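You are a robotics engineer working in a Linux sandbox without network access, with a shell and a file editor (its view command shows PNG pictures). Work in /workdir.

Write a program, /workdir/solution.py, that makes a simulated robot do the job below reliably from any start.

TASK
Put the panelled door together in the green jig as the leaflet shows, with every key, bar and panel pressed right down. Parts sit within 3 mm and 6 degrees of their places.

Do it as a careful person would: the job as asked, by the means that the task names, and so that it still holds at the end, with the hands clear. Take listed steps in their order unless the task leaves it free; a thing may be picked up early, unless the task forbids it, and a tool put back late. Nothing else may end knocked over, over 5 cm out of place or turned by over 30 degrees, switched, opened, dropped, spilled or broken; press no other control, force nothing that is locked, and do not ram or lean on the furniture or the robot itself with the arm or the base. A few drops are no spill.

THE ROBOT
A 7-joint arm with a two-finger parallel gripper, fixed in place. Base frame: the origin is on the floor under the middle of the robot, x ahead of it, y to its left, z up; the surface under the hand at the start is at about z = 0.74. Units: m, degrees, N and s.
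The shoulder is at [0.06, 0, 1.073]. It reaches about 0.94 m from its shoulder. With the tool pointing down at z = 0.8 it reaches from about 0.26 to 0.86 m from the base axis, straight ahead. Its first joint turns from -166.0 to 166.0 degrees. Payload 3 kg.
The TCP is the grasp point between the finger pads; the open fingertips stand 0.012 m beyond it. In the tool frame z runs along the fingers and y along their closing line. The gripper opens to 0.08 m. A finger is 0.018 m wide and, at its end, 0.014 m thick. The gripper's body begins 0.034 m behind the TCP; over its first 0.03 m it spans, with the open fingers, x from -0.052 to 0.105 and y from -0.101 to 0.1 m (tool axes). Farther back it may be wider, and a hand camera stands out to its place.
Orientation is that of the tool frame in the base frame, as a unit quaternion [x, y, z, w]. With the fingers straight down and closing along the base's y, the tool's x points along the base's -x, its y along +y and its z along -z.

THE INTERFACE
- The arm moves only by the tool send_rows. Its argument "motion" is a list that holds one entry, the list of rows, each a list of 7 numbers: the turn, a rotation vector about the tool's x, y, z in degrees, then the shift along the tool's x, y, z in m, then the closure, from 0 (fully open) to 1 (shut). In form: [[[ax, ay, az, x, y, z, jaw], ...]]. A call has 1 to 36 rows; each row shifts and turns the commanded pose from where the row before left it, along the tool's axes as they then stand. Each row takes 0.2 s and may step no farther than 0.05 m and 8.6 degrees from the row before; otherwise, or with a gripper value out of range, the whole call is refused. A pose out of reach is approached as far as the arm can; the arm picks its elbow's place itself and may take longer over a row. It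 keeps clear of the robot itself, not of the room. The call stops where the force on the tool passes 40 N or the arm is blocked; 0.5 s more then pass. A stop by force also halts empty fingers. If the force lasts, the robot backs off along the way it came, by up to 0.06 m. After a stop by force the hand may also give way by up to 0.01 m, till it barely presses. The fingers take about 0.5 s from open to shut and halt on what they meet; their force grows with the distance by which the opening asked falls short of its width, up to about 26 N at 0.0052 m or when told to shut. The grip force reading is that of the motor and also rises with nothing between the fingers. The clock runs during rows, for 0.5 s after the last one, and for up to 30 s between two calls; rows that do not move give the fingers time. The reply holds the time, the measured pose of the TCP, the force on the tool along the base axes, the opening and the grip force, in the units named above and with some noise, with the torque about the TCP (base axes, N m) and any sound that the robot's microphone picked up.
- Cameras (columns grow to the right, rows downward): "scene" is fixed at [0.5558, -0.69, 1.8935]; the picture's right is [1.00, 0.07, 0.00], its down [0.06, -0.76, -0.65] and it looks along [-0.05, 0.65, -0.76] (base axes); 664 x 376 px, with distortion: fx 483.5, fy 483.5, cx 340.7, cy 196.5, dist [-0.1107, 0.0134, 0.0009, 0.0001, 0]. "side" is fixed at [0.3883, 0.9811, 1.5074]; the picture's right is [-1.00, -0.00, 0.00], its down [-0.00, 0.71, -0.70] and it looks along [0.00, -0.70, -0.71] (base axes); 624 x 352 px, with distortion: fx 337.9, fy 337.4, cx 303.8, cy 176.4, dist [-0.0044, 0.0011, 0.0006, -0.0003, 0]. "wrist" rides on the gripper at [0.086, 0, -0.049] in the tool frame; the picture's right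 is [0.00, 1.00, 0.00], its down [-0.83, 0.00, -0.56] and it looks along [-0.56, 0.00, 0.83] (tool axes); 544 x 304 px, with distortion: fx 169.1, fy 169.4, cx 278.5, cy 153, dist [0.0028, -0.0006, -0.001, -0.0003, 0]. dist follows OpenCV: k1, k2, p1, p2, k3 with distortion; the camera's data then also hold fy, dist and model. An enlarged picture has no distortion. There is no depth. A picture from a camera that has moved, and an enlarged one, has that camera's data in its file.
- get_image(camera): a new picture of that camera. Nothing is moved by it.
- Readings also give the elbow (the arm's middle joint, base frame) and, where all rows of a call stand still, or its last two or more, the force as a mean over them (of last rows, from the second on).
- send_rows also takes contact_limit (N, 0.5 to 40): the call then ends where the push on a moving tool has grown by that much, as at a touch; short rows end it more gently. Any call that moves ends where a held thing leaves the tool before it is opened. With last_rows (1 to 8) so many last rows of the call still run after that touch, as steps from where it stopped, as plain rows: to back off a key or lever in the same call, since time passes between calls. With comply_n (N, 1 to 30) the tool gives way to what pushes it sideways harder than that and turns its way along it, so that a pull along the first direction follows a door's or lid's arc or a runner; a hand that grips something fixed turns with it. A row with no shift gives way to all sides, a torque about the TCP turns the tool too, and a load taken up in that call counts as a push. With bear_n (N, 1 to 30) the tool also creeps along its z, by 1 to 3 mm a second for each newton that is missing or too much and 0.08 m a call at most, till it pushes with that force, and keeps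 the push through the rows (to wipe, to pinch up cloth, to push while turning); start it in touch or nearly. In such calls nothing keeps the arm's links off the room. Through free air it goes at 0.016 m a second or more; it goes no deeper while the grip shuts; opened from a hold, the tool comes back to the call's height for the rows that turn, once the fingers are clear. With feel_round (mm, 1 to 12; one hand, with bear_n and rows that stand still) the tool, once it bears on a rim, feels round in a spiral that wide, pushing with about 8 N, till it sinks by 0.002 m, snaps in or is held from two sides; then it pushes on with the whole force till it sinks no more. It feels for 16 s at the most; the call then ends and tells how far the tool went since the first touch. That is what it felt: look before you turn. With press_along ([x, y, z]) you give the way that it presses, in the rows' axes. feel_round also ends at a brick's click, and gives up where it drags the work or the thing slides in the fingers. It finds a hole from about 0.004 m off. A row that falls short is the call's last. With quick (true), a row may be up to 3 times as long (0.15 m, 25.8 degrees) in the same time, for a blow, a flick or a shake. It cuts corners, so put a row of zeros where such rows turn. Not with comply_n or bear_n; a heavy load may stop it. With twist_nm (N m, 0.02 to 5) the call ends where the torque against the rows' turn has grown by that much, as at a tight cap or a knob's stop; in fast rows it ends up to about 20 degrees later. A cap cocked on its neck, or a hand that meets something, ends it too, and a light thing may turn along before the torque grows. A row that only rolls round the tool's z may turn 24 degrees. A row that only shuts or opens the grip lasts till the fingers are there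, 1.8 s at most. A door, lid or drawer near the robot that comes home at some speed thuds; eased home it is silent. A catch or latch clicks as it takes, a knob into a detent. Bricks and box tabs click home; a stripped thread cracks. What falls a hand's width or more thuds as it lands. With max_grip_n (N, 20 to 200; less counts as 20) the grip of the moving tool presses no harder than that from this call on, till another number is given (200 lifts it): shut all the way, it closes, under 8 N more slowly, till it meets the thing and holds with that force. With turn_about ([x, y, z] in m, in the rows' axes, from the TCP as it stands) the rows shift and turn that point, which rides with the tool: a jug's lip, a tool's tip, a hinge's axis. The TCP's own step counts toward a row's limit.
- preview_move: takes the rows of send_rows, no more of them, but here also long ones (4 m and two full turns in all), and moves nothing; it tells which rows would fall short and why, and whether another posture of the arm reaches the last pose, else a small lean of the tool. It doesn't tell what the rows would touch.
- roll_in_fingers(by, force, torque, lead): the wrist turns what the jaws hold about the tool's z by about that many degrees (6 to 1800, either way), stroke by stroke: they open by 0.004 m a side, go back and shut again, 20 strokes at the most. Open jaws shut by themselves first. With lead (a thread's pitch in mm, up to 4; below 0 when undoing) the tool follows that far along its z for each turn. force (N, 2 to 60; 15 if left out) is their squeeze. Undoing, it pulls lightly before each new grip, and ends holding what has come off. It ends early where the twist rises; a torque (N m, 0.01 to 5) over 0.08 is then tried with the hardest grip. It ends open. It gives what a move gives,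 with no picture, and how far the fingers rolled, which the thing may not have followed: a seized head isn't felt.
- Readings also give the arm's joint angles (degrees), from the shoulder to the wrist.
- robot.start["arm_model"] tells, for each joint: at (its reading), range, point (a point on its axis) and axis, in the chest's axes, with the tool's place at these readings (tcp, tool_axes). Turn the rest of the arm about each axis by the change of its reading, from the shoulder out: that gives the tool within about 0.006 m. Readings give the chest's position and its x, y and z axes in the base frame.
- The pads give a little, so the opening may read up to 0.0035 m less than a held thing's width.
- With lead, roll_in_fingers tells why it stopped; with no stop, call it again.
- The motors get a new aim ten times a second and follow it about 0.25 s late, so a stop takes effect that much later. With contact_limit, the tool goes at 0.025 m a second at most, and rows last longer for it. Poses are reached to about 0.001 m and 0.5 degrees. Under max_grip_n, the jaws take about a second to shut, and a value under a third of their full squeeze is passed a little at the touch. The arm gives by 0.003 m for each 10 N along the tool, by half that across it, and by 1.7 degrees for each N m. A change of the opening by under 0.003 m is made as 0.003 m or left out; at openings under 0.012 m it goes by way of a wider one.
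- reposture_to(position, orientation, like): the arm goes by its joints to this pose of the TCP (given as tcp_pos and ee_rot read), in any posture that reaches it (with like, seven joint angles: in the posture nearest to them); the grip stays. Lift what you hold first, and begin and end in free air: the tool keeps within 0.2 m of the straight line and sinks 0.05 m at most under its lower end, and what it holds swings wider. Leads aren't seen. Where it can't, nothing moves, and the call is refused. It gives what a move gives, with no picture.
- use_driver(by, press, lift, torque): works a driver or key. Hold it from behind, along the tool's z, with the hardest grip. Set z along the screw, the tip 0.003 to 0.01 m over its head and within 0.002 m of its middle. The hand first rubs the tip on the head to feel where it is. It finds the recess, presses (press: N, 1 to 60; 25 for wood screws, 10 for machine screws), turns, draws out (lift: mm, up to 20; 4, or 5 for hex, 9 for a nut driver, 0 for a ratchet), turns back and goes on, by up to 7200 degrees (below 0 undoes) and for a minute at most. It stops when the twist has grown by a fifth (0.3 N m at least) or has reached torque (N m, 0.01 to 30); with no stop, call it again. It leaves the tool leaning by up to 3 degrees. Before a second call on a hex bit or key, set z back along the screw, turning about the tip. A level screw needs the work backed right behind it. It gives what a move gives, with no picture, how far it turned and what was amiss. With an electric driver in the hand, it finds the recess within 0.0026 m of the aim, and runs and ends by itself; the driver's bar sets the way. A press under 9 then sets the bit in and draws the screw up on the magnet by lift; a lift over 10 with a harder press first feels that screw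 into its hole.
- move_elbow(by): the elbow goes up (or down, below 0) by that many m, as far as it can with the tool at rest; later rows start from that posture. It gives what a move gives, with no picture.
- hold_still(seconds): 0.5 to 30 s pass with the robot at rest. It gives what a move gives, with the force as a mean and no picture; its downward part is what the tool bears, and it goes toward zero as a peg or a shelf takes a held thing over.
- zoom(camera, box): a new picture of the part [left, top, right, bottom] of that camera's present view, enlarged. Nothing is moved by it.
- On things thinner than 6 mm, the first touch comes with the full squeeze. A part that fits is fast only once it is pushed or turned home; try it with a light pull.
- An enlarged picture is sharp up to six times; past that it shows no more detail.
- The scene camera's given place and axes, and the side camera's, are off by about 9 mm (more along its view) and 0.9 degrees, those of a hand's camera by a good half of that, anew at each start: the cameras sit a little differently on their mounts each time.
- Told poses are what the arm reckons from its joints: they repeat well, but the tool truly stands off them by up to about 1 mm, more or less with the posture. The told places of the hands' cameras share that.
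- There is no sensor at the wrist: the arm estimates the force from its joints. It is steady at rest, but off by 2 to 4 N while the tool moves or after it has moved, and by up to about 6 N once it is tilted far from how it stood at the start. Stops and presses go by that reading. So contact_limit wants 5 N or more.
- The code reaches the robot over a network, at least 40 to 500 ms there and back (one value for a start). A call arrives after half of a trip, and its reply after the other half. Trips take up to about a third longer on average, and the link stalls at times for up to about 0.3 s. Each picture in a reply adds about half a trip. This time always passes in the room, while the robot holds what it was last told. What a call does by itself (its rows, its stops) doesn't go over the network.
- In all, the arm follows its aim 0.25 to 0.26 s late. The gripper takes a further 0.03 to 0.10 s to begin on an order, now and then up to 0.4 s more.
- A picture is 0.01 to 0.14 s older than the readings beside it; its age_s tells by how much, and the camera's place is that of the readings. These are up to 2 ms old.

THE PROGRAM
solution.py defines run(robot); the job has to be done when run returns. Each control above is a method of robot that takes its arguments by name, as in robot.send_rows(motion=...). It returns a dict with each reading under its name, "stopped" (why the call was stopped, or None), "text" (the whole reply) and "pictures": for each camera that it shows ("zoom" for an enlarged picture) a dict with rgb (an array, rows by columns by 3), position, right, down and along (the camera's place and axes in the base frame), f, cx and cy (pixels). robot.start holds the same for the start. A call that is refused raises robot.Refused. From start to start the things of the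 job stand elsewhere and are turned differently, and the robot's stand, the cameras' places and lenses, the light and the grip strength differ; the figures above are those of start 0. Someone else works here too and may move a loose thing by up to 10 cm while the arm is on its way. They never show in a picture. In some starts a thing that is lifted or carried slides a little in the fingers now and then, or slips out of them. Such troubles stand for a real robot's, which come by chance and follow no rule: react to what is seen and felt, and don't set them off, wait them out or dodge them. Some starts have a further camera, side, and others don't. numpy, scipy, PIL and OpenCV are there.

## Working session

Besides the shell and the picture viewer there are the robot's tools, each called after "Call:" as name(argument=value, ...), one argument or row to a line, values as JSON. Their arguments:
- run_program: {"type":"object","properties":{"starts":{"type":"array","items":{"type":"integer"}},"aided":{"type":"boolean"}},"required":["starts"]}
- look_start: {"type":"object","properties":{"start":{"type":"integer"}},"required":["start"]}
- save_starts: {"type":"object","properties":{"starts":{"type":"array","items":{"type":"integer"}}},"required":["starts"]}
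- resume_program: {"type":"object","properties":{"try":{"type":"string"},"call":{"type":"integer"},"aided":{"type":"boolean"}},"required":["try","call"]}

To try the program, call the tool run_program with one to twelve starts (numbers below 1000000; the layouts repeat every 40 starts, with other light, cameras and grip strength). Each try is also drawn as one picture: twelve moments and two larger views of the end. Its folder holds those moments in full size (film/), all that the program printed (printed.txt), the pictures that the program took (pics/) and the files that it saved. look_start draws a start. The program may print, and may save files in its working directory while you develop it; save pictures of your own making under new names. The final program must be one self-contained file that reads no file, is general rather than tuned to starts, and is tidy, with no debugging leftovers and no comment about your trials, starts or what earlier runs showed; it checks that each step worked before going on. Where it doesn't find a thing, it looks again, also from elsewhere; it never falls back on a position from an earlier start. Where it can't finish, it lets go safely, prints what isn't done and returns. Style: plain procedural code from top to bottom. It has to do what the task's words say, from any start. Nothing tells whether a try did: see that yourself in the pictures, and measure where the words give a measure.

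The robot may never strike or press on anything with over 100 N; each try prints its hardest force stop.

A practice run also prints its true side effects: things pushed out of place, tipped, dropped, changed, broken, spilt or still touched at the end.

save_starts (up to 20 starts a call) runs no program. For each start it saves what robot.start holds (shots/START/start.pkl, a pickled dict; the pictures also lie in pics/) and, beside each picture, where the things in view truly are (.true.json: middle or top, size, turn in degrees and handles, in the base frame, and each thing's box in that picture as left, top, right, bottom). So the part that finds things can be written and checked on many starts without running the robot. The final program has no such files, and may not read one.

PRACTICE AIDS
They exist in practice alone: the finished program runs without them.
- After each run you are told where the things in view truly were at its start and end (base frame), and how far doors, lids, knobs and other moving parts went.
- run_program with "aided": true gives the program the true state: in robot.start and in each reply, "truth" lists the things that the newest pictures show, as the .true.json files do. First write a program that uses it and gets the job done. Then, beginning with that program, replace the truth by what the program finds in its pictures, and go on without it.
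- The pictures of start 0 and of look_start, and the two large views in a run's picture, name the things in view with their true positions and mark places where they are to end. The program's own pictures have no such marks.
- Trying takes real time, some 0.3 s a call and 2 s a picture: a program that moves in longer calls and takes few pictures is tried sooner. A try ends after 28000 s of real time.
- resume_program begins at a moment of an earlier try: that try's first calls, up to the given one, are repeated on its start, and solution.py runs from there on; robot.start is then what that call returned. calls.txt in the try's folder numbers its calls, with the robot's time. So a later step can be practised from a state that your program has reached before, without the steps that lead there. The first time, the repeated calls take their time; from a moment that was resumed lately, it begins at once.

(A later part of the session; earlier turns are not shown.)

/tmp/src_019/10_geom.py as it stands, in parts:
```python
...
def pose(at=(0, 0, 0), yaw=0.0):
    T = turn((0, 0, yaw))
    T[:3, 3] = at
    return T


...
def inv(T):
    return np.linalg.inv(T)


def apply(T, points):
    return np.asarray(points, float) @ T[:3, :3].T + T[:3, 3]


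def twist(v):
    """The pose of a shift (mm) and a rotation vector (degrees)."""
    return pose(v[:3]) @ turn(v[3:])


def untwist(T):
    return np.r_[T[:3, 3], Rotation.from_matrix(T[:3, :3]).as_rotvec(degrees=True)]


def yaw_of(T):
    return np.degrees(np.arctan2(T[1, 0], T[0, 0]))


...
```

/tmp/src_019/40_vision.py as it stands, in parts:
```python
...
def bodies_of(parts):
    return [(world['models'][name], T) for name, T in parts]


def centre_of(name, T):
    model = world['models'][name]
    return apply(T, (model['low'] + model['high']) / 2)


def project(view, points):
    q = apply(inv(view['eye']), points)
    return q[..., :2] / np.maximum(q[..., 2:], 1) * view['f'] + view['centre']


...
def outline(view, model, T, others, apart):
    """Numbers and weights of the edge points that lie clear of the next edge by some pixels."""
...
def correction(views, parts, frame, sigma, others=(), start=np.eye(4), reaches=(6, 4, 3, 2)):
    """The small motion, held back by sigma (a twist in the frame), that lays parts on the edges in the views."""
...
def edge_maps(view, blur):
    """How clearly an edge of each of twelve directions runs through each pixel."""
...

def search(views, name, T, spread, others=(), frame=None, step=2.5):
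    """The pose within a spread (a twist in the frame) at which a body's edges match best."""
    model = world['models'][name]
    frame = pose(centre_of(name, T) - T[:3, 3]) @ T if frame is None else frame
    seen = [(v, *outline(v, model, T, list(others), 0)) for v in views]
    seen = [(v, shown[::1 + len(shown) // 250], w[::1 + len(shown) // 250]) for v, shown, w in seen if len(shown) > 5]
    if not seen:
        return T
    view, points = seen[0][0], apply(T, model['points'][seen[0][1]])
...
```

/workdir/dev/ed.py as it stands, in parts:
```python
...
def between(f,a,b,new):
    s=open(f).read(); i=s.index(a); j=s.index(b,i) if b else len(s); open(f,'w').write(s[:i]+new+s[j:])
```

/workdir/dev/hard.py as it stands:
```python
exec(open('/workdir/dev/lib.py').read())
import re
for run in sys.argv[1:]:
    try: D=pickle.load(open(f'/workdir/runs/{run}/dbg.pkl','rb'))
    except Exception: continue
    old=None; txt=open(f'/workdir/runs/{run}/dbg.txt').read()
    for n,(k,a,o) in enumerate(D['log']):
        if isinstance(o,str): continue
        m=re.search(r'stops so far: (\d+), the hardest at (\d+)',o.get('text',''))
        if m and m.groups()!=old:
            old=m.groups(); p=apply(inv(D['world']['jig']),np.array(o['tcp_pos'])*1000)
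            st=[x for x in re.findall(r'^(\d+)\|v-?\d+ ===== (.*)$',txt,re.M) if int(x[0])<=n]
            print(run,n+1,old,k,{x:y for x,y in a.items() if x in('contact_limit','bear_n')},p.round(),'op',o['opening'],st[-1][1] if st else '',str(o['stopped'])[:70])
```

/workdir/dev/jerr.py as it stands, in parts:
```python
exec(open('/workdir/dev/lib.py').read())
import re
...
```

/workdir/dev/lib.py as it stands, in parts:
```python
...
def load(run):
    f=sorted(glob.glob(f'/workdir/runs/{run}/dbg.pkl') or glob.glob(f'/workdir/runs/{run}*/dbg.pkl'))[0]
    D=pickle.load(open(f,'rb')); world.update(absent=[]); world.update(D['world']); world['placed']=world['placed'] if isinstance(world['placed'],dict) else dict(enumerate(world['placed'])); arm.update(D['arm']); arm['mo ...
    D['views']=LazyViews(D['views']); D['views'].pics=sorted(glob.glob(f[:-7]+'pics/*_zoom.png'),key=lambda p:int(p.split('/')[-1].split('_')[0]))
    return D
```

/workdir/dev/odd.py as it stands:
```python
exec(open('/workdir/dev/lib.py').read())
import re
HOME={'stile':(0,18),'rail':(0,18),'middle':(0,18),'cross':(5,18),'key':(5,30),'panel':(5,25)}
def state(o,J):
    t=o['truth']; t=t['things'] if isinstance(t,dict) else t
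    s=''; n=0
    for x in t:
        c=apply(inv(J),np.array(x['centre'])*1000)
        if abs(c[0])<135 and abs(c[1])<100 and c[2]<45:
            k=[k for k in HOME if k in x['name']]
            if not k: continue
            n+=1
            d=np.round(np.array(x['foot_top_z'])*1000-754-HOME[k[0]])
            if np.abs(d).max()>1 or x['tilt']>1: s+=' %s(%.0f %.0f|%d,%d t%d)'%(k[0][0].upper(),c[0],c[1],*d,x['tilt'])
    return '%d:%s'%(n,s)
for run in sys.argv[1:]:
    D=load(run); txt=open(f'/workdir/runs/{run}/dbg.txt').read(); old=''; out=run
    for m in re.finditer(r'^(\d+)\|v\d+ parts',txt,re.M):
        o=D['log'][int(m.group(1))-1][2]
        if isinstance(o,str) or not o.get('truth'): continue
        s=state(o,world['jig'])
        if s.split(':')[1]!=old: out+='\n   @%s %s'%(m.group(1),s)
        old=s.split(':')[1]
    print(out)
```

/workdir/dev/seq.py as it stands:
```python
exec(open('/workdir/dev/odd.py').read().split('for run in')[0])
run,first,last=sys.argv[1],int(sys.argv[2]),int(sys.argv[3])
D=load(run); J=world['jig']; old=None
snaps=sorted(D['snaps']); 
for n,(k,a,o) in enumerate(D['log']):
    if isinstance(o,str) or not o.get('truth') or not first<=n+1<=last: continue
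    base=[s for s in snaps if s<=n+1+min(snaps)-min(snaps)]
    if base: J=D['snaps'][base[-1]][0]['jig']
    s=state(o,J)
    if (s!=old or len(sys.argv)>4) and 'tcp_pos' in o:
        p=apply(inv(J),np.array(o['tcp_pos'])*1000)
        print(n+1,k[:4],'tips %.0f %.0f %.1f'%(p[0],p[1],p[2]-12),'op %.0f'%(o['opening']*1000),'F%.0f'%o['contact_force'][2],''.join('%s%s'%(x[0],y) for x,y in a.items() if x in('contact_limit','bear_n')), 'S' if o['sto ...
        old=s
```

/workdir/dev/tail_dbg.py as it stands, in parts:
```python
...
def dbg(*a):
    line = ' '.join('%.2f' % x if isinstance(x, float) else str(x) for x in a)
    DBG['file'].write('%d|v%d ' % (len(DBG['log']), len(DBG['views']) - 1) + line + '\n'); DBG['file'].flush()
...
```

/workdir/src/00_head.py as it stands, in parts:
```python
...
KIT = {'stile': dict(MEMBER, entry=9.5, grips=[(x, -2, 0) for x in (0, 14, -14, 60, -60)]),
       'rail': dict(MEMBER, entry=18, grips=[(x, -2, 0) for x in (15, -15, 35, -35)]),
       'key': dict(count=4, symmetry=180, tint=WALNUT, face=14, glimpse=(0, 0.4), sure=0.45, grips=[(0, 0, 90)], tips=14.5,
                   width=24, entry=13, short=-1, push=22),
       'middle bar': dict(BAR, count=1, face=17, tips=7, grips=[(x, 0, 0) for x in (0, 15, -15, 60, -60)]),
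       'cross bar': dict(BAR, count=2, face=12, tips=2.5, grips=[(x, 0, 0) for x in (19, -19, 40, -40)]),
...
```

```bash
cd /workdir; export OMP_NUM_THREADS=1; python dev/seq.py 039_start65 412 610 | cut -c1-200; awk -F'|' '$1>=516 && $1<=556' runs/039_start65/dbg.txt | cut -c1-150
```

```text
413 repo tips 297 -26 110.8 op 80 F1   8:
427 send tips -37 -18 25.9 op 11 F1   9: C(-36 1|19,19 t0)
429 send tips -37 -18 24.7 op 11 F-0   9: C(-36 1|18,18 t0)
430 send tips -37 -19 23.2 op 11 F1   9: C(-36 1|16,16 t0)
431 send tips -37 -19 18.0 op 11 F5 c10  9: C(-36 1|11,11 t0)
438 send tips -37 0 28.4 op 80 F1 c7 S 9: C(-36 1|8,8 t0)
440 send tips -36 0 18.6 op 80 F4 b8  9:
479 send tips 37 -19 26.5 op 11 F-1   10: C(38 -0|18,19 t0)
481 send tips 37 -19 25.3 op 11 F-0   10: C(38 -0|17,18 t0)
482 send tips 38 -19 23.9 op 11 F-0   10: C(38 -0|16,17 t0)
483 send tips 37 -19 22.7 op 11 F-2   10: C(38 -0|15,16 t0)
484 send tips 37 -19 18.2 op 11 F4 c10  10: C(39 0|11,11 t0)
491 send tips 37 1 24.6 op 80 F6 c7  10: C(38 1|6,6 t0)
492 send tips 37 0 18.8 op 80 F1 c6 S 10:
531 send tips -0 37 36.0 op 33 F-1   11: P(1 38|18,19 t0)
533 send tips 1 37 34.8 op 33 F1   11: P(2 38|17,18 t0)
534 send tips 0 37 33.7 op 33 F0   11: P(1 38|16,16 t0)
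535 send tips 0 38 28.5 op 33 F-1 c10 S 11: P(2 38|11,11 t0)
536 send tips -0 38 17.0 op 33 F9 b8  11:
540 send tips -1 37 31.4 op 36 F-4   11: S(0 -83|13,13 t1) R(-121 2|12,14 t1) C(-36 2|14,14 t3) S(1 86|14,14 t0) R(121 1|13,14 t0) C(38 2|13,14 t3) M(0 1|13,13 t0) P(0 38|13,14 t0) K(123 -84|13,13 t0)
541 send tips -0 37 37.1 op 36 F-3   11: S(0 -83|18,18 t1) R(-121 1|17,19 t1) C(-36 2|19,20 t3) S(1 86|19,19 t0) R(121 1|18,20 t0) C(39 1|19,20 t3) M(1 1|19,19 t0) P(1 38|19,19 t0) K(123 -84|18,18 t1)
542 repo tips -0 37 43.4 op 36 F-4   11: S(1 -83|23,24 t1) R(-121 1|23,25 t1) C(-36 2|25,26 t4) S(1 86|25,25 t0) R(122 1|23,26 t1) C(39 1|25,26 t3) M(1 1|24,25 t0) P(1 38|25,25 t1) K(123 -84|23,24 t1)
543 send tips -0 37 44.3 op 33 F-1   11: C(-36 1|1,11 t5) C(38 1|1,11 t4) P(1 38|25,26 t1)
544 send tips -0 37 44.3 op 43 F-1   11: C(-36 1|1,11 t5) C(38 1|1,11 t4)
590 send tips 1 -37 36.5 op 33 F-0   12: C(-36 1|1,11 t5) C(38 1|1,11 t4) P(2 -38|18,18 t0)
592 send tips -0 -37 35.2 op 33 F-0   12: C(-36 1|1,11 t5) C(38 1|1,11 t4) P(1 -37|17,17 t0)
593 send tips 0 -37 33.4 op 33 F1   12: C(-36 1|1,11 t5) C(38 1|1,11 t4) P(1 -37|15,16 t0)
594 send tips 0 -37 21.3 op 33 F1 c10  12: C(-36 1|1,11 t4) C(38 1|1,10 t4) P(2 -36|3,3 t0)
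596 send tips 0 -37 21.3 op 33 F1   12: C(-36 1|1,11 t5) C(38 1|1,11 t4) P(2 -36|3,4 t0)
597 send tips 0 -37 21.7 op 37 F2   12: C(-37 1|1,12 t7) C(39 0|1,11 t7)
598 send tips -0 -38 35.7 op 37 F-3   12: S(1 -84|12,14 t3) C(-36 1|15,26 t7) S(1 84|13,14 t0) C(39 0|14,25 t7) P(1 34|0,14 t14) P(1 -34|0,14 t14) K(123 -85|13,14 t2) K(-122 -85|12,14 t3) K(124 84|12,
599 send tips -0 -38 37.8 op 37 F-2   12: S(1 -84|14,17 t3) C(-36 1|17,28 t7) S(1 84|15,16 t0) C(39 0|17,27 t7) P(1 34|0,16 t16) P(1 -34|0,16 t16) K(123 -85|15,16 t2) K(-122 -85|15,16 t3) K(124 84|14,
600 repo tips -0 -38 43.6 op 37 F-2   12: S(1 -84|19,22 t3) C(-36 1|22,34 t7) S(1 84|21,22 t0) C(39 0|22,33 t7) P(1 33|0,20 t21) P(1 -33|0,20 t21) K(123 -85|21,21 t2) K(-122 -85|20,21 t3) K(124 84|20,
601 send tips -0 -36 45.2 op 0 F0   12: S(3 -82|-1,22 t5) C(-35 3|9,14 t2) S(3 87|7,9 t2) C(39 3|8,24 t6) P(1 37|0,2 t2) P(2 -35|0,12 t12) K(124 -81|17,22 t10) K(-119 -88|7,16 t26) K(123 87|10,15 t13)
602 send tips 0 -36 34.0 op 0 F0 c7 S 12: S(3 -82|-2,23 t6) C(-35 3|9,14 t2) S(3 87|6,9 t2) C(39 3|8,23 t6) P(1 38|-5,0 t5) P(2 -35|0,12 t12) K(124 -81|17,23 t13) K(-118 -87|7,16 t26) K(122 87|10,15 t
603 send tips 0 -36 33.3 op 0 F8 b8  12: S(2 -83|-4,24 t7) C(-35 3|9,13 t2) S(2 87|6,9 t2) C(38 3|8,23 t6) P(1 38|-5,0 t5) P(2 -35|0,11 t10) K(124 -81|17,24 t14) K(-118 -87|7,16 t25) K(122 87|9,15 t14
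604 send tips -0 -37 27.9 op 0 F3 b8  12: S(3 -84|-1,9 t4) C(-36 3|8,9 t1) S(1 87|4,10 t4) C(38 1|7,15 t3) P(1 38|-5,0 t5) P(2 -36|0,4 t3) K(123 -85|10,13 t5) K(-118 -86|7,16 t26) K(124 84|3,7 t11)
605 send tips 1 -36 27.2 op 0 F9 b8  12: S(2 -83|-1,9 t7) C(-36 3|8,9 t1) S(1 87|3,10 t4) C(38 1|6,14 t3) P(1 38|-5,0 t5) P(2 -36|0,2 t2) K(123 -83|4,7 t7) K(-119 -85|9,16 t20) K(124 84|3,7 t11)
606 send tips -1 -38 44.8 op 0 F-1   12: S(2 -83|-1,9 t7) C(-36 3|8,9 t1) S(1 87|3,10 t4) C(38 1|7,14 t3) P(1 38|-5,0 t5) P(2 -36|0,2 t2) K(123 -83|4,7 t7) K(-119 -85|9,16 t19) K(124 84|3,7 t10)
609 repo tips 385 -141 85.4 op 0 F2   12: S(2 -83|-1,9 t7) C(-36 3|8,9 t1) S(0 86|3,10 t4) C(38 1|7,14 t3) P(1 38|-5,0 t5) P(2 -37|0,2 t2) K(123 -83|4,7 t7) K(-119 -85|9,16 t19) K(123 83|3,7 t10)
516|v99 jig 0.92 [0.38 0.26 0.04]
516|v99 parts [0.89 0.95 0.85 0.85 0.54 0.69 0.49 0.47 0.62 0.7  0.71]
516|v99 ===== 11 oak panel
516|v99 -- call 516
520|v101 examine oak panel [798.83 -77.17 747.7 ] 0.17 0.80 moved 0.94
520|v101 off [239.73 370.31  10.77]
520|v101 plan fit [  0.    0.   24.5   0.  180.    0. ] (34, 10)
523|v102 last look [799.03 -77.3  747.52] 0.25 0.85
524|v102 steer [-0.07  0.39  0.   -0.1 ]
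525|v102 steer [ 0.03 -0.61  0.   -0.1 ]
526|v102 feel 11.65 short -0.52 [ 2.5  0.1 -1. ] None
527|v102 grip 33.10 [ 0.62 -0.22  0.42  0.36  0.02  0.1 ] [ 2.3  0.2 -0.6]
527|v102 roomiest [ 0.1  -0.24 -0.01]
530|v103 load [0.9  0.89 0.85] [ 0.31  0.27 -0.15 -0.07 -0.09 -0.07]
532|v104 load [0.96 0.96 0.96] [ 0.08 -0.   -0.03  0.05  0.03 -0.  ]
532|v104 door [ 0.27  0.25  0.39  0.01 -0.    0.01]
533|v104 steer [ 0.41 -0.26  0.   -0.01]
534|v104 steer [ 0.01 -0.06  0.   -0.01]
535|v104 feel 12.43 short 7.65 [ 2.1  0.2 -0.6] stopped in row 5: the force on the tool 
535|v104 first 11.23
536|v104 BAR XA (0, 0) send_rows
536|v104 rub 1.20 8 [ -0.5   0.3 -11.5] over -7.27 [-3.3 -1.6  9.3] None
536|v104 left -0.27 [-0.39  0.23  0.27 -0.23  0.1  -0.1 ]
537|v105 load [0.76 0.73 0.81] [ 0.08  0.   -0.16  0.05 -0.1   0.01]
537|v105 off [0.31 0.46 0.14]
538|v105 BAR XA (0, 1) send_rows
540|v105 BAR S- (13, 13, 1) send_rows
540|v105 BAR R- (12, 14, 1) send_rows
540|v105 BAR XA (14, 14) send_rows
540|v105 BAR S+ (14, 14, 0) send_rows
540|v105 BAR R+ (13, 14, 0) send_rows
540|v105 BAR XB (13, 14) send_rows
540|v105 BAR M (13, 13) send_rows
543|v105 BAR S- (0, 0, 0) send_rows
543|v105 BAR R- (0, 0, 0) send_rows
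543|v105 BAR XA (1, 11) send_rows
543|v105 BAR S+ (0, 0, 0) send_rows
543|v105 BAR R+ (0, 0, 0) send_rows
543|v105 BAR XB (1, 11) send_rows
543|v105 BAR M (0, 0) send_rows
545|v105 -- call 545
549|v107 examine oak panel [560.55 292.96 757.76] 0.43 0.72 moved 0.95
549|v107 off [0.89 0.79 0.88]
552|v107 feel 16.12 short 0.42 [-1.1  1.2  0.7] None
553|v107 feel 9 short 6.42 [-0.4  0.   0.9] stopped in row 5: the force on the tool 
553|v107 touch 0.32
553|v107 bear 8 0.32 [-0.4  0.   0.9] stopped in row 5: the force on the tool changed by as much as was asked; the commanded pose now lies on the row'
554|v107 press 0.32
556|v108 jig 0.91 [-0.13 -0.41 -0.02]
556|v108 parts [0.86 0.9  0.85 0.86 0.58 0.62 0.55 0.74 0.74 0.37 0.28 0.48]
556|v108 ===== 12 oak panel
556|v108 -- call 556
```

```bash
cd /workdir; export OMP_NUM_THREADS=1; python dev/seq.py 039_start65 535 541 all | cut -c1-100; cat > /tmp/t.py <<'E'
exec(open('/workdir/dev/lib.py').read())
D=load('039_start65')
for n in range(535,541):
    k,a,o=D['log'][n-1]
    print(n,k,{x:(np.round(np.sum(y[0],0),4),len(y[0])) if x=='motion' else y for x,y in a.items()}, o.get('tcp_pos'),o.get('opening'),o.get('grasp_force'),o.get('stopped'),str(o.get('text'))[:300].replace('\n',' '))
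print(D['snaps'][516][0]['jig'][2,3])
E
python /tmp/t.py
```

```text
535 send tips 0 38 28.5 op 33 F-1 c10 S 11: P(2 38|11,11 t0)
536 send tips -0 38 17.0 op 33 F9 b8  11:
538 send tips 0 37 17.5 op 33 F0   11:
539 send tips 0 37 17.5 op 36 F1   11:
540 send tips -1 37 31.4 op 36 F-4   11: S(0 -83|13,13 t1) R(-121 2|12,14 t1) C(-36 2|14,14 t3) S(1 
541 send tips -0 37 37.1 op 36 F-3   11: S(0 -83|18,18 t1) R(-121 1|17,19 t1) C(-36 2|19,20 t3) S(1 
535 send_rows {'motion': (array([-0.  , -0.  ,  0.  , -0.  ,  0.  ,  0.01,  9.  ]), 9), 'contact_limit': 10} [0.5606, 0.2926, 0.7939] 0.0331 32.0 stopped in row 5: the force on the tool changed by as much as was asked; the commanded pose now lies on the row's line, as far along as the tool got time: 829.8 tcp_pos: [0.5606, 0.2926, 0.7939] ee_rot: [-0.382, 0.924, -0.002, -0.001] contact_force: [2.1, 0.2, -0.6] torque: [-0.16, 0.44, 0.12] opening: 0.0331 grasp_force: 32.0 joint angles: [29.4, 31.6, 0.9, 119.8, -1.5, 28.8, -13.5] elbow: [0.265, 0.1171, 1.2992] joints allow a turn about the t
536 send_rows {'motion': (array([ 0.,  0.,  0.,  0., -0.,  0., 10.]), 10), 'bear_n': 8} [0.5601, 0.2929, 0.7824] 0.0331 31.5 None time: 832.5 tcp_pos: [0.5601, 0.2929, 0.7824] ee_rot: [-0.383, 0.924, -0.002, -0.001] contact_force: [-3.3, -1.6, 9.3] torque: [-0.4, 0.08, 0.05] opening: 0.0331 grasp_force: 31.5 joint angles: [29.4, 33.2, 0.9, 119.3, -1.5, 27.6, -13.5] elbow: [0.27, 0.1199, 1.2921] joints allow a turn about the to
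537 zoom {'camera': 'wrist', 'box': [144, 140, 412, 289]} None None None None 2.03 times; it has an f, cx and cy of its own
538 send_rows {'motion': (array([-0.,  0.,  0.,  0., -0., -0.,  3.]), 3)} [0.5599, 0.2924, 0.7829] 0.0331 31.9 None time: 834.4 tcp_pos: [0.5599, 0.2924, 0.7829] ee_rot: [-0.382, 0.924, -0.002, -0.001] contact_force: [0.9, 1.8, 0.5] torque: [-0.17, 0.29, 0.06] opening: 0.0331 grasp_force: 31.9 joint angles: [29.4, 33.0, 0.9, 119.5, -1.6, 27.6, -13.4] elbow: [0.27, 0.1199, 1.293] joints allow a turn about the tool
539 send_rows {'motion': (array([0. , 0. , 0. , 0. , 0. , 0. , 0.5]), 1)} [0.5599, 0.2923, 0.7829] 0.0358 0.0 None time: 840.1 tcp_pos: [0.5599, 0.2923, 0.7829] ee_rot: [-0.382, 0.924, -0.002, -0.001] contact_force: [1.1, 1.4, 1.2] mean force: [1.14, 1.38, 1.13] torque: [-0.17, 0.29, 0.07] opening: 0.0358 grasp_force: 0.0 joint angles: [29.4, 33.0, 0.9, 119.5, -1.6, 27.6, -13.4] elbow: [0.2699, 0.1189, 1.2932] j
540 send_rows {'motion': (array([-0.  , -0.  , -0.  ,  0.  ,  0.  , -0.01,  1.5 ]), 3)} [0.5595, 0.2933, 0.7968] 0.0358 0.0 None time: 841.4 tcp_pos: [0.5595, 0.2933, 0.7968] ee_rot: [-0.382, 0.924, -0.002, 0.001] contact_force: [1.1, 0.1, -4.2] torque: [-0.07, 0.12, 0.16] opening: 0.0358 grasp_force: 0.0 joint angles: [29.3, 31.1, 1.1, 120.1, -1.6, 28.8, -13.4] elbow: [0.2632, 0.116, 1.3009] joints allow a turn about the too
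753.3895558003926
```

```bash
cd /workdir; export OMP_NUM_THREADS=1; python dev/hard.py $(ls runs | grep -E "^039_") | cut -c1-200 | head -50; cat > /tmp/t.py <<'E'
import re,glob,numpy as np
np.set_printoptions(precision=2,suppress=True,linewidth=200)
A={}
for f in sorted(glob.glob('/workdir/runs/0[23]9_*/dbg.txt')):
    t=open(f).read(); prev=[]
    for m in re.finditer(r'^(\d+)\|v\d+ parts \[([^\]]*)\]',t,re.M):
        a=np.array(m.group(2).split(),float)
        for k,x in enumerate(a): A.setdefault(k,[]).append(x)
        for k,(x,y) in enumerate(zip(prev,a)):
            if y<x-0.25 and k not in (4,5,6,7): print(f.split('/')[-2],m.group(1),k,x,y)
        prev=a
for k in A: print(k,len(A[k]),np.percentile(A[k],[0,1,3,10,50]))
E
python /tmp/t.py
```

```text
039_start41 363 ('1', '49') send_rows {} [-86.  -1.  30.] op 0.0796 8 middle bar stopped in row 2: the force on the tool passed its limit at 49 N (the 
039_start41 427 ('2', '49') send_rows {} [-38. -50.  31.] op 0.0795 9 cross bar stopped in row 2: the force on the tool passed its limit at 40 N (the 
039_start41 774 ('3', '49') send_rows {} [-86.   1.  31.] op 0.08 17 final stopped in row 2: the force on the tool passed its limit at 40 N (the 
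039_start45 408 ('1', '40') send_rows {} [-37. -49.  31.] op 0.0797 9 cross bar stopped in row 2: the force on the tool passed its limit at 40 N (the 
039_start45 463 ('2', '40') send_rows {} [ 37. -49.  30.] op 0.08 10 cross bar stopped in row 2: the force on the tool passed its limit at 40 N (the 
039_start45 749 ('3', '40') send_rows {} [-86.   0.  31.] op 0.08 17 final stopped in row 2: the force on the tool passed its limit at 40 N (the 
039_start47 480 ('1', '40') send_rows {} [-38. -49.  31.] op 0.08 9 cross bar stopped in row 2: the force on the tool passed its limit at 40 N (the 
039_start47 538 ('2', '40') send_rows {} [ 37. -49.  31.] op 0.0798 10 cross bar stopped in row 2: the force on the tool passed its limit at 40 N (the 
039_start47 846 ('3', '50') send_rows {} [86. -0. 31.] op 0.08 17 final stopped in row 2: the force on the tool passed its limit at 50 N (the 
039_start47 875 ('4', '50') send_rows {} [-37. -49.  31.] op 0.08 17 final stopped in row 2: the force on the tool passed its limit at 40 N (the 
039_start47 905 ('5', '50') send_rows {} [ 37. -49.  31.] op 0.08 17 final stopped in row 2: the force on the tool passed its limit at 47 N (the 
039_start53 413 ('1', '52') send_rows {} [-37. -49.  30.] op 0.08 9 cross bar stopped in row 2: the force on the tool passed its limit at 52 N (the 
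039_start53 469 ('2', '52') send_rows {} [ 37. -49.  30.] op 0.08 10 cross bar stopped in row 2: the force on the tool passed its limit at 41 N (the 
039_start53 823 ('3', '52') send_rows {} [37. 50. 31.] op 0.08 17 final stopped in row 2: the force on the tool passed its limit at 40 N (the 
039_start53 833 ('4', '52') send_rows {} [ 37. -49.  30.] op 0.08 17 final stopped in row 2: the force on the tool passed its limit at 40 N (the 
039_start58 396 ('1', '40') send_rows {} [-37.  49.  30.] op 0.0798 9 cross bar stopped in row 2: the force on the tool passed its limit at 40 N (the 
039_start58 460 ('2', '40') send_rows {} [ 36. -49.  30.] op 0.0802 10 cross bar stopped in row 2: the force on the tool passed its limit at 40 N (the 
039_start58 771 ('3', '40') send_rows {} [-86.   1.  30.] op 0.0802 17 final stopped in row 2: the force on the tool passed its limit at 40 N (the 
039_start58 781 ('4', '48') send_rows {} [86. -0. 30.] op 0.0802 17 final stopped in row 2: the force on the tool passed its limit at 48 N (the 
039_start58 808 ('5', '56') send_rows {} [-38. -49.  30.] op 0.0802 17 final stopped in row 2: the force on the tool passed its limit at 56 N (the 
039_start73 353 ('1', '40') send_rows {} [-86.  -1.  30.] op 0.08 8 middle bar stopped in row 2: the force on the tool passed its limit at 40 N (the 
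029_start1 418 3 0.85 0.27
029_start1 518 9 0.9 0.17
029_start1 563 0 0.76 0.5
029_start1 563 3 0.41 0.13
029_start1 563 8 0.8 0.3
029_start1 563 9 0.59 0.28
029_start1 563 12 0.68 0.41
029_start1 654 1 0.93 0.52
029_start1 654 2 0.87 0.3
029_start1 687 1 0.52 0.19
029_start1 687 10 0.77 0.18
029_start1 687 12 0.48 0.18
029_start10 357 2 0.73 0.2
029_start10 462 9 0.45 0.11
029_start10 462 10 0.64 0.35
029_start10 525 3 0.73 0.14
029_start23 531 10 0.6 0.29
029_start25 405 2 0.8 0.19
029_start25 764 3 0.84 0.44
029_start25 764 9 0.75 0.11
029_start25 764 11 0.67 0.25
029_start33 630 0 0.91 0.47
029_start33 630 1 0.96 0.39
029_start33 630 2 0.91 0.29
029_start33 630 3 0.88 0.18
029_start33 630 9 0.86 0.19
029_start33 630 10 0.88 0.15
029_start33 630 11 0.59 0.24
029_start33 630 14 0.76 0.26
029_start39 617 10 0.91 0.62
029_start5 478 9 0.63 0.24
029_start7 468 10 0.65 0.36
029_start7 599 3 0.88 0.41
029_start7 672 2 0.82 0.35
029_start7 672 9 0.86 0.14
039_start65 556 9 0.7 0.37
039_start65 556 10 0.71 0.28
039_start65 608 0 0.86 0.26
039_start65 608 1 0.9 0.41
0 350 [0.19 0.21 0.25 0.66 0.82]
1 330 [0.19 0.34 0.37 0.66 0.87]
2 310 [0.17 0.19 0.22 0.3  0.84]
3 290 [0.05 0.07 0.11 0.44 0.81]
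4 270 [0.14 0.18 0.22 0.3  0.54]
5 251 [0.18 0.23 0.26 0.36 0.6 ]
6 231 [0.19 0.22 0.23 0.3  0.53]
7 182 [0.12 0.16 0.18 0.25 0.46]
8 165 [0.3  0.44 0.57 0.64 0.81]
9 148 [0.08 0.09 0.11 0.13 0.69]
10 131 [0.08 0.08 0.13 0.17 0.74]
11 115 [0.23 0.23 0.24 0.31 0.51]
12 99 [0.18 0.21 0.22 0.25 0.61]
13 81 [0.23 0.26 0.28 0.32 0.49]
14 66 [0.21 0.21 0.26 0.27 0.42]
15 27 [0.4  0.41 0.42 0.44 0.53]
16 14 [0.34 0.34 0.35 0.41 0.7 ]
```

```bash
cd /workdir; sed -n 75,150p src/40_vision.py; cat dev/ed.py; cat dev/tail_dbg.py
```

```text
def edges_of(view, model, T, others):
    """The edge points of a body that a view shows: their numbers, pixels and normals in the picture."""
    points = apply(T, model['points'])
    pixels = project(view, points)
    shown = np.flatnonzero(in_picture(view, pixels, 3))
    shown = shown[~hidden(points[shown], view['eye'][:3, 3], [(model, T)] + others + view['fingers'])]
    along = project(view, points[shown] + model['ways'][shown] @ T[:3, :3].T) - pixels[shown]
    return shown, pixels[shown], along[:, ::-1] * (-1, 1)


def outline(view, model, T, others, apart):
    """Numbers and weights of the edge points that lie clear of the next edge by some pixels."""
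    shown, pixels, normals = edges_of(view, model, T, others)
    if len(shown) < 3:
        return shown, np.zeros(len(shown))
    length = np.linalg.norm(normals, axis=1) * model['spacing']
    weights = np.minimum(length / 3, 1)
    if apart:
        near = [(m, S) for m, S in others + view['fingers'] if gap_between(model, T, m, S) < 30]
        for m, S in near:
            weights *= ~inside(m, apply(inv(S) @ T, model['points'][shown]), 1.2)
        crowd = np.vstack([pixels] + [edges_of(view, m, S, [(model, T)])[1] for m, S in near])
        offsets = crowd[cKDTree(crowd).query(pixels, min(16, len(crowd)))[1]] - pixels[:, None]
        across = np.abs((offsets * unit(normals)[:, None]).sum(-1))
        along = np.abs((offsets * unit(normals)[:, None, ::-1] * (1, -1)).sum(-1))
        weights *= np.where(((across > 0.4) & (across < apart) & (along < 1 + 0.6 * length[:, None])).any(1), 0.1, 1)
    return shown, weights


def gap_between(model, T, other, S):
    local = apply(inv(S) @ T, model['points'][::5])
    return np.linalg.norm(np.maximum(0, np.maximum(other['low'] - local, local - other['high'])), axis=1).min()


def edge_offsets(view, points, ways, reach):
    """For each point: how far across its edge the picture has one, how clear that is, and the pixels per mm."""
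    pixels = project(view, points)
    along = unit(project(view, points + 0.1 * ways) - pixels)
    normals = along[:, ::-1] * (-1, 1)
    steps = np.arange(-reach - 2, reach + 3)
    line = pixels[:, None] + steps[:, None] * normals[:, None]
    profile = sum(sample(view['image'], line + side * along[:, None], cv2.INTER_CUBIC) for side in (-1.5, 0, 1.5)) / 3
    slope = np.linalg.norm(profile[:, 2:] - profile[:, :-2], axis=-1) / 2
    clear = np.clip((slope[:, 1:-1] - 2) / (4 + 0.05 * profile[:, 2:-2].mean(-1)), 0, 2)
    clear *= (slope[:, 1:-1] >= slope[:, 2:]) & (slope[:, 1:-1] > slope[:, :-2]) & in_picture(view, line[:, 2:-2], 1)
    rows, best = np.arange(len(points)), (clear * np.exp(-2 * (steps[2:-2] / reach) ** 2)).argmax(1)
    a, b, c = (slope[rows, best + k] for k in range(3))
    offset = steps[best + 2] + np.clip(0.5 * (a - c) / np.minimum(a - 2 * b + c, -1e-6), -1, 1)
    q = apply(inv(view['eye']), points)
    gain = np.c_[normals, -(normals * q[:, :2]).sum(1) / q[:, 2]] * view['f'] / q[:, 2:]
    return offset, np.minimum(clear[rows, best], 1), gain @ view['eye'][:3, :3].T


def edge_equations(view, model, T, seen, reach):
    """Edge points, with their pixels per mm, their offsets from the picture's edges and their weights."""
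    shown, weights = seen
    points = apply(T, model['points'][shown])
    offset, clear, gain = edge_offsets(view, points, model['ways'][shown] @ T[:3, :3].T, max(reach, 3))
    return points, gain, offset, 0.3 * weights * clear / (1 + (offset / (0.3 * reach)) ** 2) ** 2


def agreement(views, name, T, others=()):
    """The share of a body's edges that the views bear out; its long edges and those at either end count alike."""
    model, agreed, total = world['models'][name], np.zeros(3), np.zeros(3)
    for view in views:
        shown, weights = outline(view, model, T, list(others), 2.0)
        if len(shown):
            points, ways = model['points'][shown], model['ways'][shown]
            offset, clear, _ = edge_offsets(view, apply(T, points), ways @ T[:3, :3].T, 3)
            group = np.where(np.abs(ways[:, 0]) > 0.9, 2, points[:, 0] > 0)
            agreed += np.bincount(group, weights * clear * np.exp(-0.5 * (offset / 0.8) ** 2), 3)
            total += np.bincount(group, weights, 3)
    return np.cbrt(np.prod((agreed + 2 * agreed.sum() / (total.sum() + 2)) / (total + 2)))


def jacobian_in(frame, points, gain):
def sub(f,a,b,n=1):
    s=open(f).read(); assert s.count(a)==n,(f,a,s.count(a)); open(f,'w').write(s.replace(a,b))
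def between(f,a,b,new):
    s=open(f).read(); i=s.index(a); j=s.index(b,i) if b else len(s); open(f,'w').write(s[:i]+new+s[j:])


import pickle, time, traceback, resource
np.set_printoptions(suppress=True, linewidth=200, precision=2)
DBG = {'views': [], 'draws': [], 'log': [], 'file': None, 't0': time.time()}
def dbg(*a):
    line = ' '.join('%.2f' % x if isinstance(x, float) else str(x) for x in a)
    DBG['file'].write('%d|v%d ' % (len(DBG['log']), len(DBG['views']) - 1) + line + '\n'); DBG['file'].flush()
def dbg_view(v):
    v['n'] = len(DBG['views'])
    DBG['views'].append({k: x for k, x in v.items() if k not in ('image', 'fingers')})
def dbg_draw(v, parts):
    DBG['draws'].append((v['n'], [(n, T.copy()) for n, T in parts]))
def dbg_save():
    pickle.dump(dict(views=DBG['views'], snaps=DBG.get('snaps'), draws=DBG['draws'], log=DBG['log'], start=DBG['start'], world={k: x for k, x in world.items() if k != 'models'},
                     arm={k: x for k, x in arm.items() if k != 'robot'}), open('dbg.pkl', 'wb'))
def dbg_snap():
    import copy
    n = DBG.get('base', 0) + sum(not isinstance(o, str) for _, _, o in DBG['log'])
    DBG.setdefault('snaps', {})[n] = copy.deepcopy(({k: x for k, x in world.items() if k != 'models'}, {k: x for k, x in arm.items() if k != 'robot'}))
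    dbg('-- call', n); dbg_save()
def resume(robot, name, n):
    D = pickle.load(open('/workdir/runs/%s/dbg.pkl' % name, 'rb')); DBG['base'] = n
    w, a = D['snaps'][n]; robot.start = DBG['start'] = D['start']
    world.update(w, models=kit_models()); arm.update(a, robot=robot)
class Rec:
    def __init__(s, r): s.r = r; s.start = r.start; s.Refused = r.Refused
    def __getattr__(s, k):
        def f(**a):
            try: o = getattr(s.r, k)(**a)
            except s.r.Refused as e:
                DBG['log'].append((k, a, str(e))); dbg('REFUSED', k, str(e)[:200]); raise
            DBG['log'].append((k, a, {x: y for x, y in o.items() if x != 'pictures'}))
            if o.get('stopped') and 'contact_limit' not in a: dbg('STOP', k, o['stopped'])
            for w in ('thud', 'sound', 'heard'):
                if w in o.get('text', ''): dbg('TEXT', [l for l in o['text'].split('\n') if w in l]); break
            if o.get('truth') and 'jig' in world:
                t = o['truth']; t = t['things'] if isinstance(t, dict) else t
                for x in t:
                    c = apply(inv(world['jig']), np.array(x['centre']) * 1000)
                    if 'mitred' in x['name'] and np.abs(c[:2]).max() < 130 and c[2] < 27 and len(world.get('placed', [])) >= 8:
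                        key = ('S' if 'stile' in x['name'] else 'R') + '-+'[int(c[:2].sum() > 0)]
                        z = (round(x['foot_top_z'][0] * 1000 - 754), round(x['foot_top_z'][1] * 1000 - 772), x['tilt'])
                        if np.abs(np.subtract(DBG.get(key, (0, 0, 0)), z)).max() > (0 if z == (0, 0, 0) else 1): DBG[key] = z; dbg('BAR', key, z, k)
                    if 'bar' in x['name'] and abs(c[0]) < 45 and abs(c[1]) < 8 and c[2] < 27:
                        key = 'M' if abs(c[0]) < 15 else 'XA' if c[0] < 0 else 'XB'
                        z = (round(x['foot_top_z'][0] * 1000 - (754 if key == 'M' else 759)), round(x['foot_top_z'][1] * 1000 - 772))
                        if DBG.get(key) != z: DBG[key] = z; dbg('BAR', key, z, k)
            return o
        return f
main = run
def run(robot):
    DBG['file'] = open('dbg.txt', 'w'); DBG['start'] = robot.start
    try: main(Rec(robot))
    except Exception: dbg(traceback.format_exc()); print(traceback.format_exc()[-600:])
    dbg_save()
    print('real', int(time.time() - DBG['t0']), 's; cpu', int(time.process_time()), 's; MB', resource.getrusage(resource.RUSAGE_SELF).ru_maxrss // 1024, 'calls', len(DBG['log']), 'placed', len(world.get('placed', [])))
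```

```bash
cd /workdir; cp -r src /tmp/src_039; cat > /tmp/e.py <<'E'
import sys; sys.path.insert(0,'/workdir/dev'); from ed import *
between('src/40_vision.py','def search(',None,'''def best_motion(views, parts, frame, spread, others=(), step=2.5):
    """The motion within a spread (a twist in the frame), tried in steps of some pixels, after which the parts' edges match best."""
    bodies, seen = bodies_of(parts), []
    for view in views:
        rows = []
        for k, (model, T) in enumerate(bodies):
            shown, weights = outline(view, model, T, bodies[:k] + bodies[k + 1:] + list(others), 0)
            rows.append(np.c_[apply(T, model['points'][shown]), apply(T, (model['points'] + model['ways'])[shown]), weights])
        rows = np.vstack(rows)
        seen += [(view, *np.split(rows[::1 + len(rows) // 250], (3, 6), 1))] * (len(rows) > 5)
    if not seen:
        return np.eye(4)
    (view, points, _, _), ranges = seen[0], []
    for axis, reach in zip(np.eye(6), spread):
        moved = project(view, apply(frame @ twist(axis) @ inv(frame), points)) - project(view, points)
        ranges.append(np.linspace(-reach, reach, 1 + 2 * int(np.ceil(reach * np.linalg.norm(moved, axis=1).mean() / step))))
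    if np.prod([len(r) for r in ranges]) > 30000:
        C = best_motion(views, parts, frame, spread, others, 1.4 * step)
        return best_motion(views, [(name, C @ T) for name, T in parts], frame, [np.ptp(r[:2]) * 0.9 for r in ranges], others, step) @ C
    twists = np.stack(np.meshgrid(*ranges), -1).reshape(-1, 6)
    motions = np.tile(np.eye(4), (len(twists), 1, 1))
    motions[:, :3, :3], motions[:, :3, 3] = Rotation.from_rotvec(twists[:, 3:], degrees=True).as_matrix(), twists[:, :3]
    motions = frame @ motions @ inv(frame)
    score = np.zeros(len(motions))
    for view, points, tips, weights in seen:
        maps = edge_maps(view, round(0.4 * step, 1))
        ends = np.c_[np.vstack([points, tips]), np.ones(2 * len(points))]
        for first in range(0, len(motions), 3000):
            q = (inv(view['eye']) @ motions[first:first + 3000])[:, :3].astype(np.float32) @ ends.T.astype(np.float32)
            (u, u2), (v, v2) = (np.split(q[:, k] / np.maximum(q[:, 2], 1) * view['f'], 2, 1) for k in (0, 1))
            way = np.round(np.arctan2(u2 - u, v - v2) * 12 / np.pi).astype(int) % 12
            column = np.clip(u + view['centre'][0] + 1.5, 0, maps.shape[2] - 1).astype(int)
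            row = np.clip(v + view['centre'][1] + 1.5, 0, maps.shape[1] - 1).astype(int)
            score[first:first + 3000] += maps[way, row, column] @ weights[:, 0]
    return motions[score.argmax()]


def search(views, name, T, spread, others=(), frame=None, step=2.5):
    """The pose within a spread (a twist in the frame) at which a body's edges match best."""
    frame = pose(centre_of(name, T) - T[:3, 3]) @ T if frame is None else frame
    return best_motion(views, [(name, T)], frame, spread, others, step) @ T
''')
E
python /tmp/e.py; cat > dev/lineup.py <<'E'
exec(open('/workdir/dev/lib.py').read())
import re
for run in sys.argv[1:]:
    D=load(run); txt=open(f'/workdir/runs/{run}/dbg.txt').read(); print(run); done=set()
    for m in re.finditer(r'^(\d+)\|v(\d+) door (.*)',txt,re.M):
        v=int(m.group(2)); parts=[p for n,p in D['draws'] if n==v][-1]; view=D['views'][v]
        (name,T),parts=parts[0],parts[1:]
        if len(parts) in done: continue
        done.add(len(parts))
        first=re.search(r'first (\S+)',txt[m.end():]); first=float(first.group(1)) if first else np.nan
        load_=bodies_of([(name,T)]); frame=pose(T[:3,3]-(0,0,KIT[name]['entry']+6),yaw_of(parts[0][1]))
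        t=time.time()
        C=best_motion([view],parts,frame,(3,3,0,0,0,0),load_,1.5)
        moved=[(n,C@S) for n,S in parts]
        C2=correction([view],moved,frame,(0.3,0.3,0.2,0.03,0.03,0.06),load_,reaches=(4,3,2))@C
        d=untwist(inv(frame)@C2@frame)
        print('  ',v,name,'search',untwist(inv(frame)@C@frame)[:2],'then',d[:3],'first %.1f'%(first-KIT[name]['short']),'%.1fs'%(time.time()-t),'<<<' if np.abs(d[:2]).max()>0.6 else '')
E
export OMP_NUM_THREADS=1; python dev/lineup.py 039_start42 039_start47 039_start65 029_start2
```

```text
039_start42
   12 stile search [-1.5 -1. ] then [-1.5  -0.77 -0.17] first 7.8 0.1s <<<
   19 stile search [ 2. -0.] then [ 2.13  0.03 -0.03] first 5.2 0.1s <<<
   26 rail search [1. 2.] then [0.9  1.88 0.13] first 1.2 0.2s <<<
   33 rail search [ 1. -3.] then [ 0.84 -2.74 -0.3 ] first 5.1 0.2s <<<
   40 key search [0.43 3.  ] then [ 0.09  3.01 -0.12] first 13.5 0.1s <<<
   59 key search [-0.43 -2.14] then [-0.27 -2.3  -0.17] first 13.6 0.1s <<<
   77 key search [3. 2.] then [ 2.82  2.05 -0.01] first 13.7 0.2s <<<
   84 key search [ 2.5 -2.5] then [ 2.68 -2.42 -0.02] first 13.6 0.2s <<<
039_start47
   12 stile search [-1.5  0. ] then [-1.53 -0.1   0.01] first 4.9 0.1s <<<
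   23 stile search [1. 0.] then [ 1.02  0.08 -0.01] first 3.9 0.1s <<<
   30 rail search [-0.  1.] then [-0.14  1.2  -0.08] first 1.0 0.2s <<<
   37 rail search [ 0. -2.] then [-0.12 -2.42  0.02] first 7.2 0.2s <<<
   44 key search [-1.5   2.14] then [-1.55  2.24 -0.02] first 14.4 0.1s <<<
   51 key search [-1.29 -1.29] then [-1.25 -1.38 -0.05] first 14.0 0.1s <<<
   58 key search [1.5 1.8] then [1.65 2.03 0.01] first 14.6 0.2s <<<
   78 key search [ 0.6 -2. ] then [ 0.48 -1.87 -0.03] first 14.4 0.2s <<<
   86 middle bar search [ 0. -0.] then [0.13 0.01 0.04] first 1.0 0.4s 
   93 cross bar search [0. 0.] then [ 0.05 -0.12  0.04] first 2.1 0.6s 
   100 cross bar search [0. 0.] then [0.06 0.03 0.02] first 2.2 0.6s 
   107 oak panel search [0. 0.] then [-0.07 -0.08  0.11] first -0.2 0.5s 
   114 oak panel search [0. 0.] then [ 0.08 -0.11  0.08] first 0.6 0.7s 
   121 walnut panel search [-0.5 -0.6] then [-0.43 -0.83  0.48] first 0.2 0.4s <<<
   128 walnut panel search [-0.   -0.75] then [ 0.28 -1.16  0.31] first 6.6 0.7s <<<
   137 walnut panel search [-0.  0.] then [-0.21  0.13  0.03] first 2.2 0.5s 
   148 walnut panel search [-0.  0.] then [0.07 0.04 0.05] first -0.5 0.8s 
039_start65
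   12 stile search [ 0. -0.] then [ 0.04 -0.03  0.02] first 1.2 0.1s 
   19 stile search [-1. -0.] then [-0.88  0.07  0.06] first 0.7 0.1s <<<
   26 rail search [-0.  0.] then [-0.05 -0.01 -0.  ] first 1.2 0.2s 
   37 rail search [-0.  0.] then [ 0.12 -0.07  0.08] first 0.9 0.2s 
   44 key search [ 0. -0.] then [-0.07  0.04 -0.02] first 1.4 0.1s 
   61 key search [0. 0.] then [-0.01 -0.01  0.01] first 1.2 0.1s 
   68 key search [0. 0.] then [-0.    0.02  0.03] first 1.0 0.2s 
   75 key search [0. 0.] then [ 0.05 -0.03 -0.01] first 1.1 0.3s 
   83 middle bar search [-0.  0.] then [0.06 0.01 0.02] first 1.4 0.4s 
   90 cross bar search [-0.  0.] then [ 0.02 -0.04  0.06] first 1.9 0.5s 
   97 cross bar search [0. 0.] then [0.04 0.   0.02] first 1.5 0.6s 
   104 oak panel search [0. 0.] then [-0.02 -0.01  0.05] first 7.2 0.4s 
   117 oak panel search [0. 0.] then [-0.01  0.03 -0.01] first -0.4 0.7s 
   124 walnut panel search [-0.  0.] then [-0.06  0.01 -0.05] first 0.1 0.4s 
   135 walnut panel search [-0.   1.5] then [-0.19  1.48 -0.18] first 8.3 0.7s <<<
   142 walnut panel search [0. 0.] then [-0.    0.03 -0.01] first 0.4 0.5s 
   155 walnut panel search [0. 3.] then [-0.02  3.08 -0.06] first -0.7 0.8s <<<
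029_start2
   12 stile search [-0.  0.] then [0.06 0.26 0.06] first 1.5 0.1s 
   19 stile search [-2.  0.] then [-2.05  0.08  0.01] first 5.2 0.1s <<<
   26 rail search [-1. -1.] then [-0.92 -0.7   0.02] first 7.8 0.2s <<<
   33 rail search [-0.  3.] then [-0.18  2.58  0.33] first 4.8 0.2s <<<
   44 key search [ 1. -1.] then [ 1.15 -1.13 -0.  ] first 13.8 0.1s <<<
   51 key search [1. 2.] then [ 1.22  1.99 -0.08] first 14.8 0.1s <<<
   84 key search [-1.8 -1.2] then [-2.09 -1.2   0.05] first 14.4 0.2s <<<
```

```bash
cd /workdir; export OMP_NUM_THREADS=1; sed -i 's/(3,3,0,0,0,0)/(5,5,0,0,0,0)/' dev/lineup.py; (python dev/lineup.py $(ls runs | grep -E "^029_") > /tmp/l1.txt &  python dev/lineup.py $(ls runs | grep -E "^039_") > /tmp/l2.txt; wait); cat > /tmp/t.py <<'E'
import re,numpy as np
R=[]
for l in open('/tmp/l1.txt').readlines()+open('/tmp/l2.txt').readlines():
    m=re.search(r'then \[(.*)\] first (\S+)',l)
    if not m: run=l.strip(); continue
    d=np.array(m.group(1).split(),float); f=float(m.group(2)); R.append((np.hypot(*d[:2]),f))
    if np.hypot(*d[:2])>1.7 and f<3.5 or np.hypot(*d[:2])>3.5: print(run,l.strip())
R=np.array(R)
for a,b in ((0,.3),(.3,.6),(.6,1),(1,1.5),(1.5,2.5),(2.5,9)):
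    k=(R[:,0]>=a)&(R[:,0]<b); print(a,b,k.sum(),'share stuck',np.mean(R[k,1]>3.5).round(2))
E
python /tmp/t.py
```

```text
029_start1 147 walnut panel search [-1.67  2.86] then [-1.55  2.94 -0.1 ] first -1.6 0.8s <<<
029_start10 124 walnut panel search [2.22 1.25] then [ 2.27  1.36 -0.1 ] first -1.2 0.4s <<<
039_start42 26 rail search [1. 2.] then [0.9  1.88 0.13] first 1.2 0.2s <<<
039_start65 155 walnut panel search [-0.    2.86] then [-0.02  3.   -0.05] first -0.7 0.8s <<<
0 0.3 217 share stuck 0.13
0.3 0.6 15 share stuck 0.53
0.6 1 16 share stuck 0.25
1 1.5 21 share stuck 0.38
1.5 2.5 14 share stuck 0.93
2.5 9 10 share stuck 0.7
```

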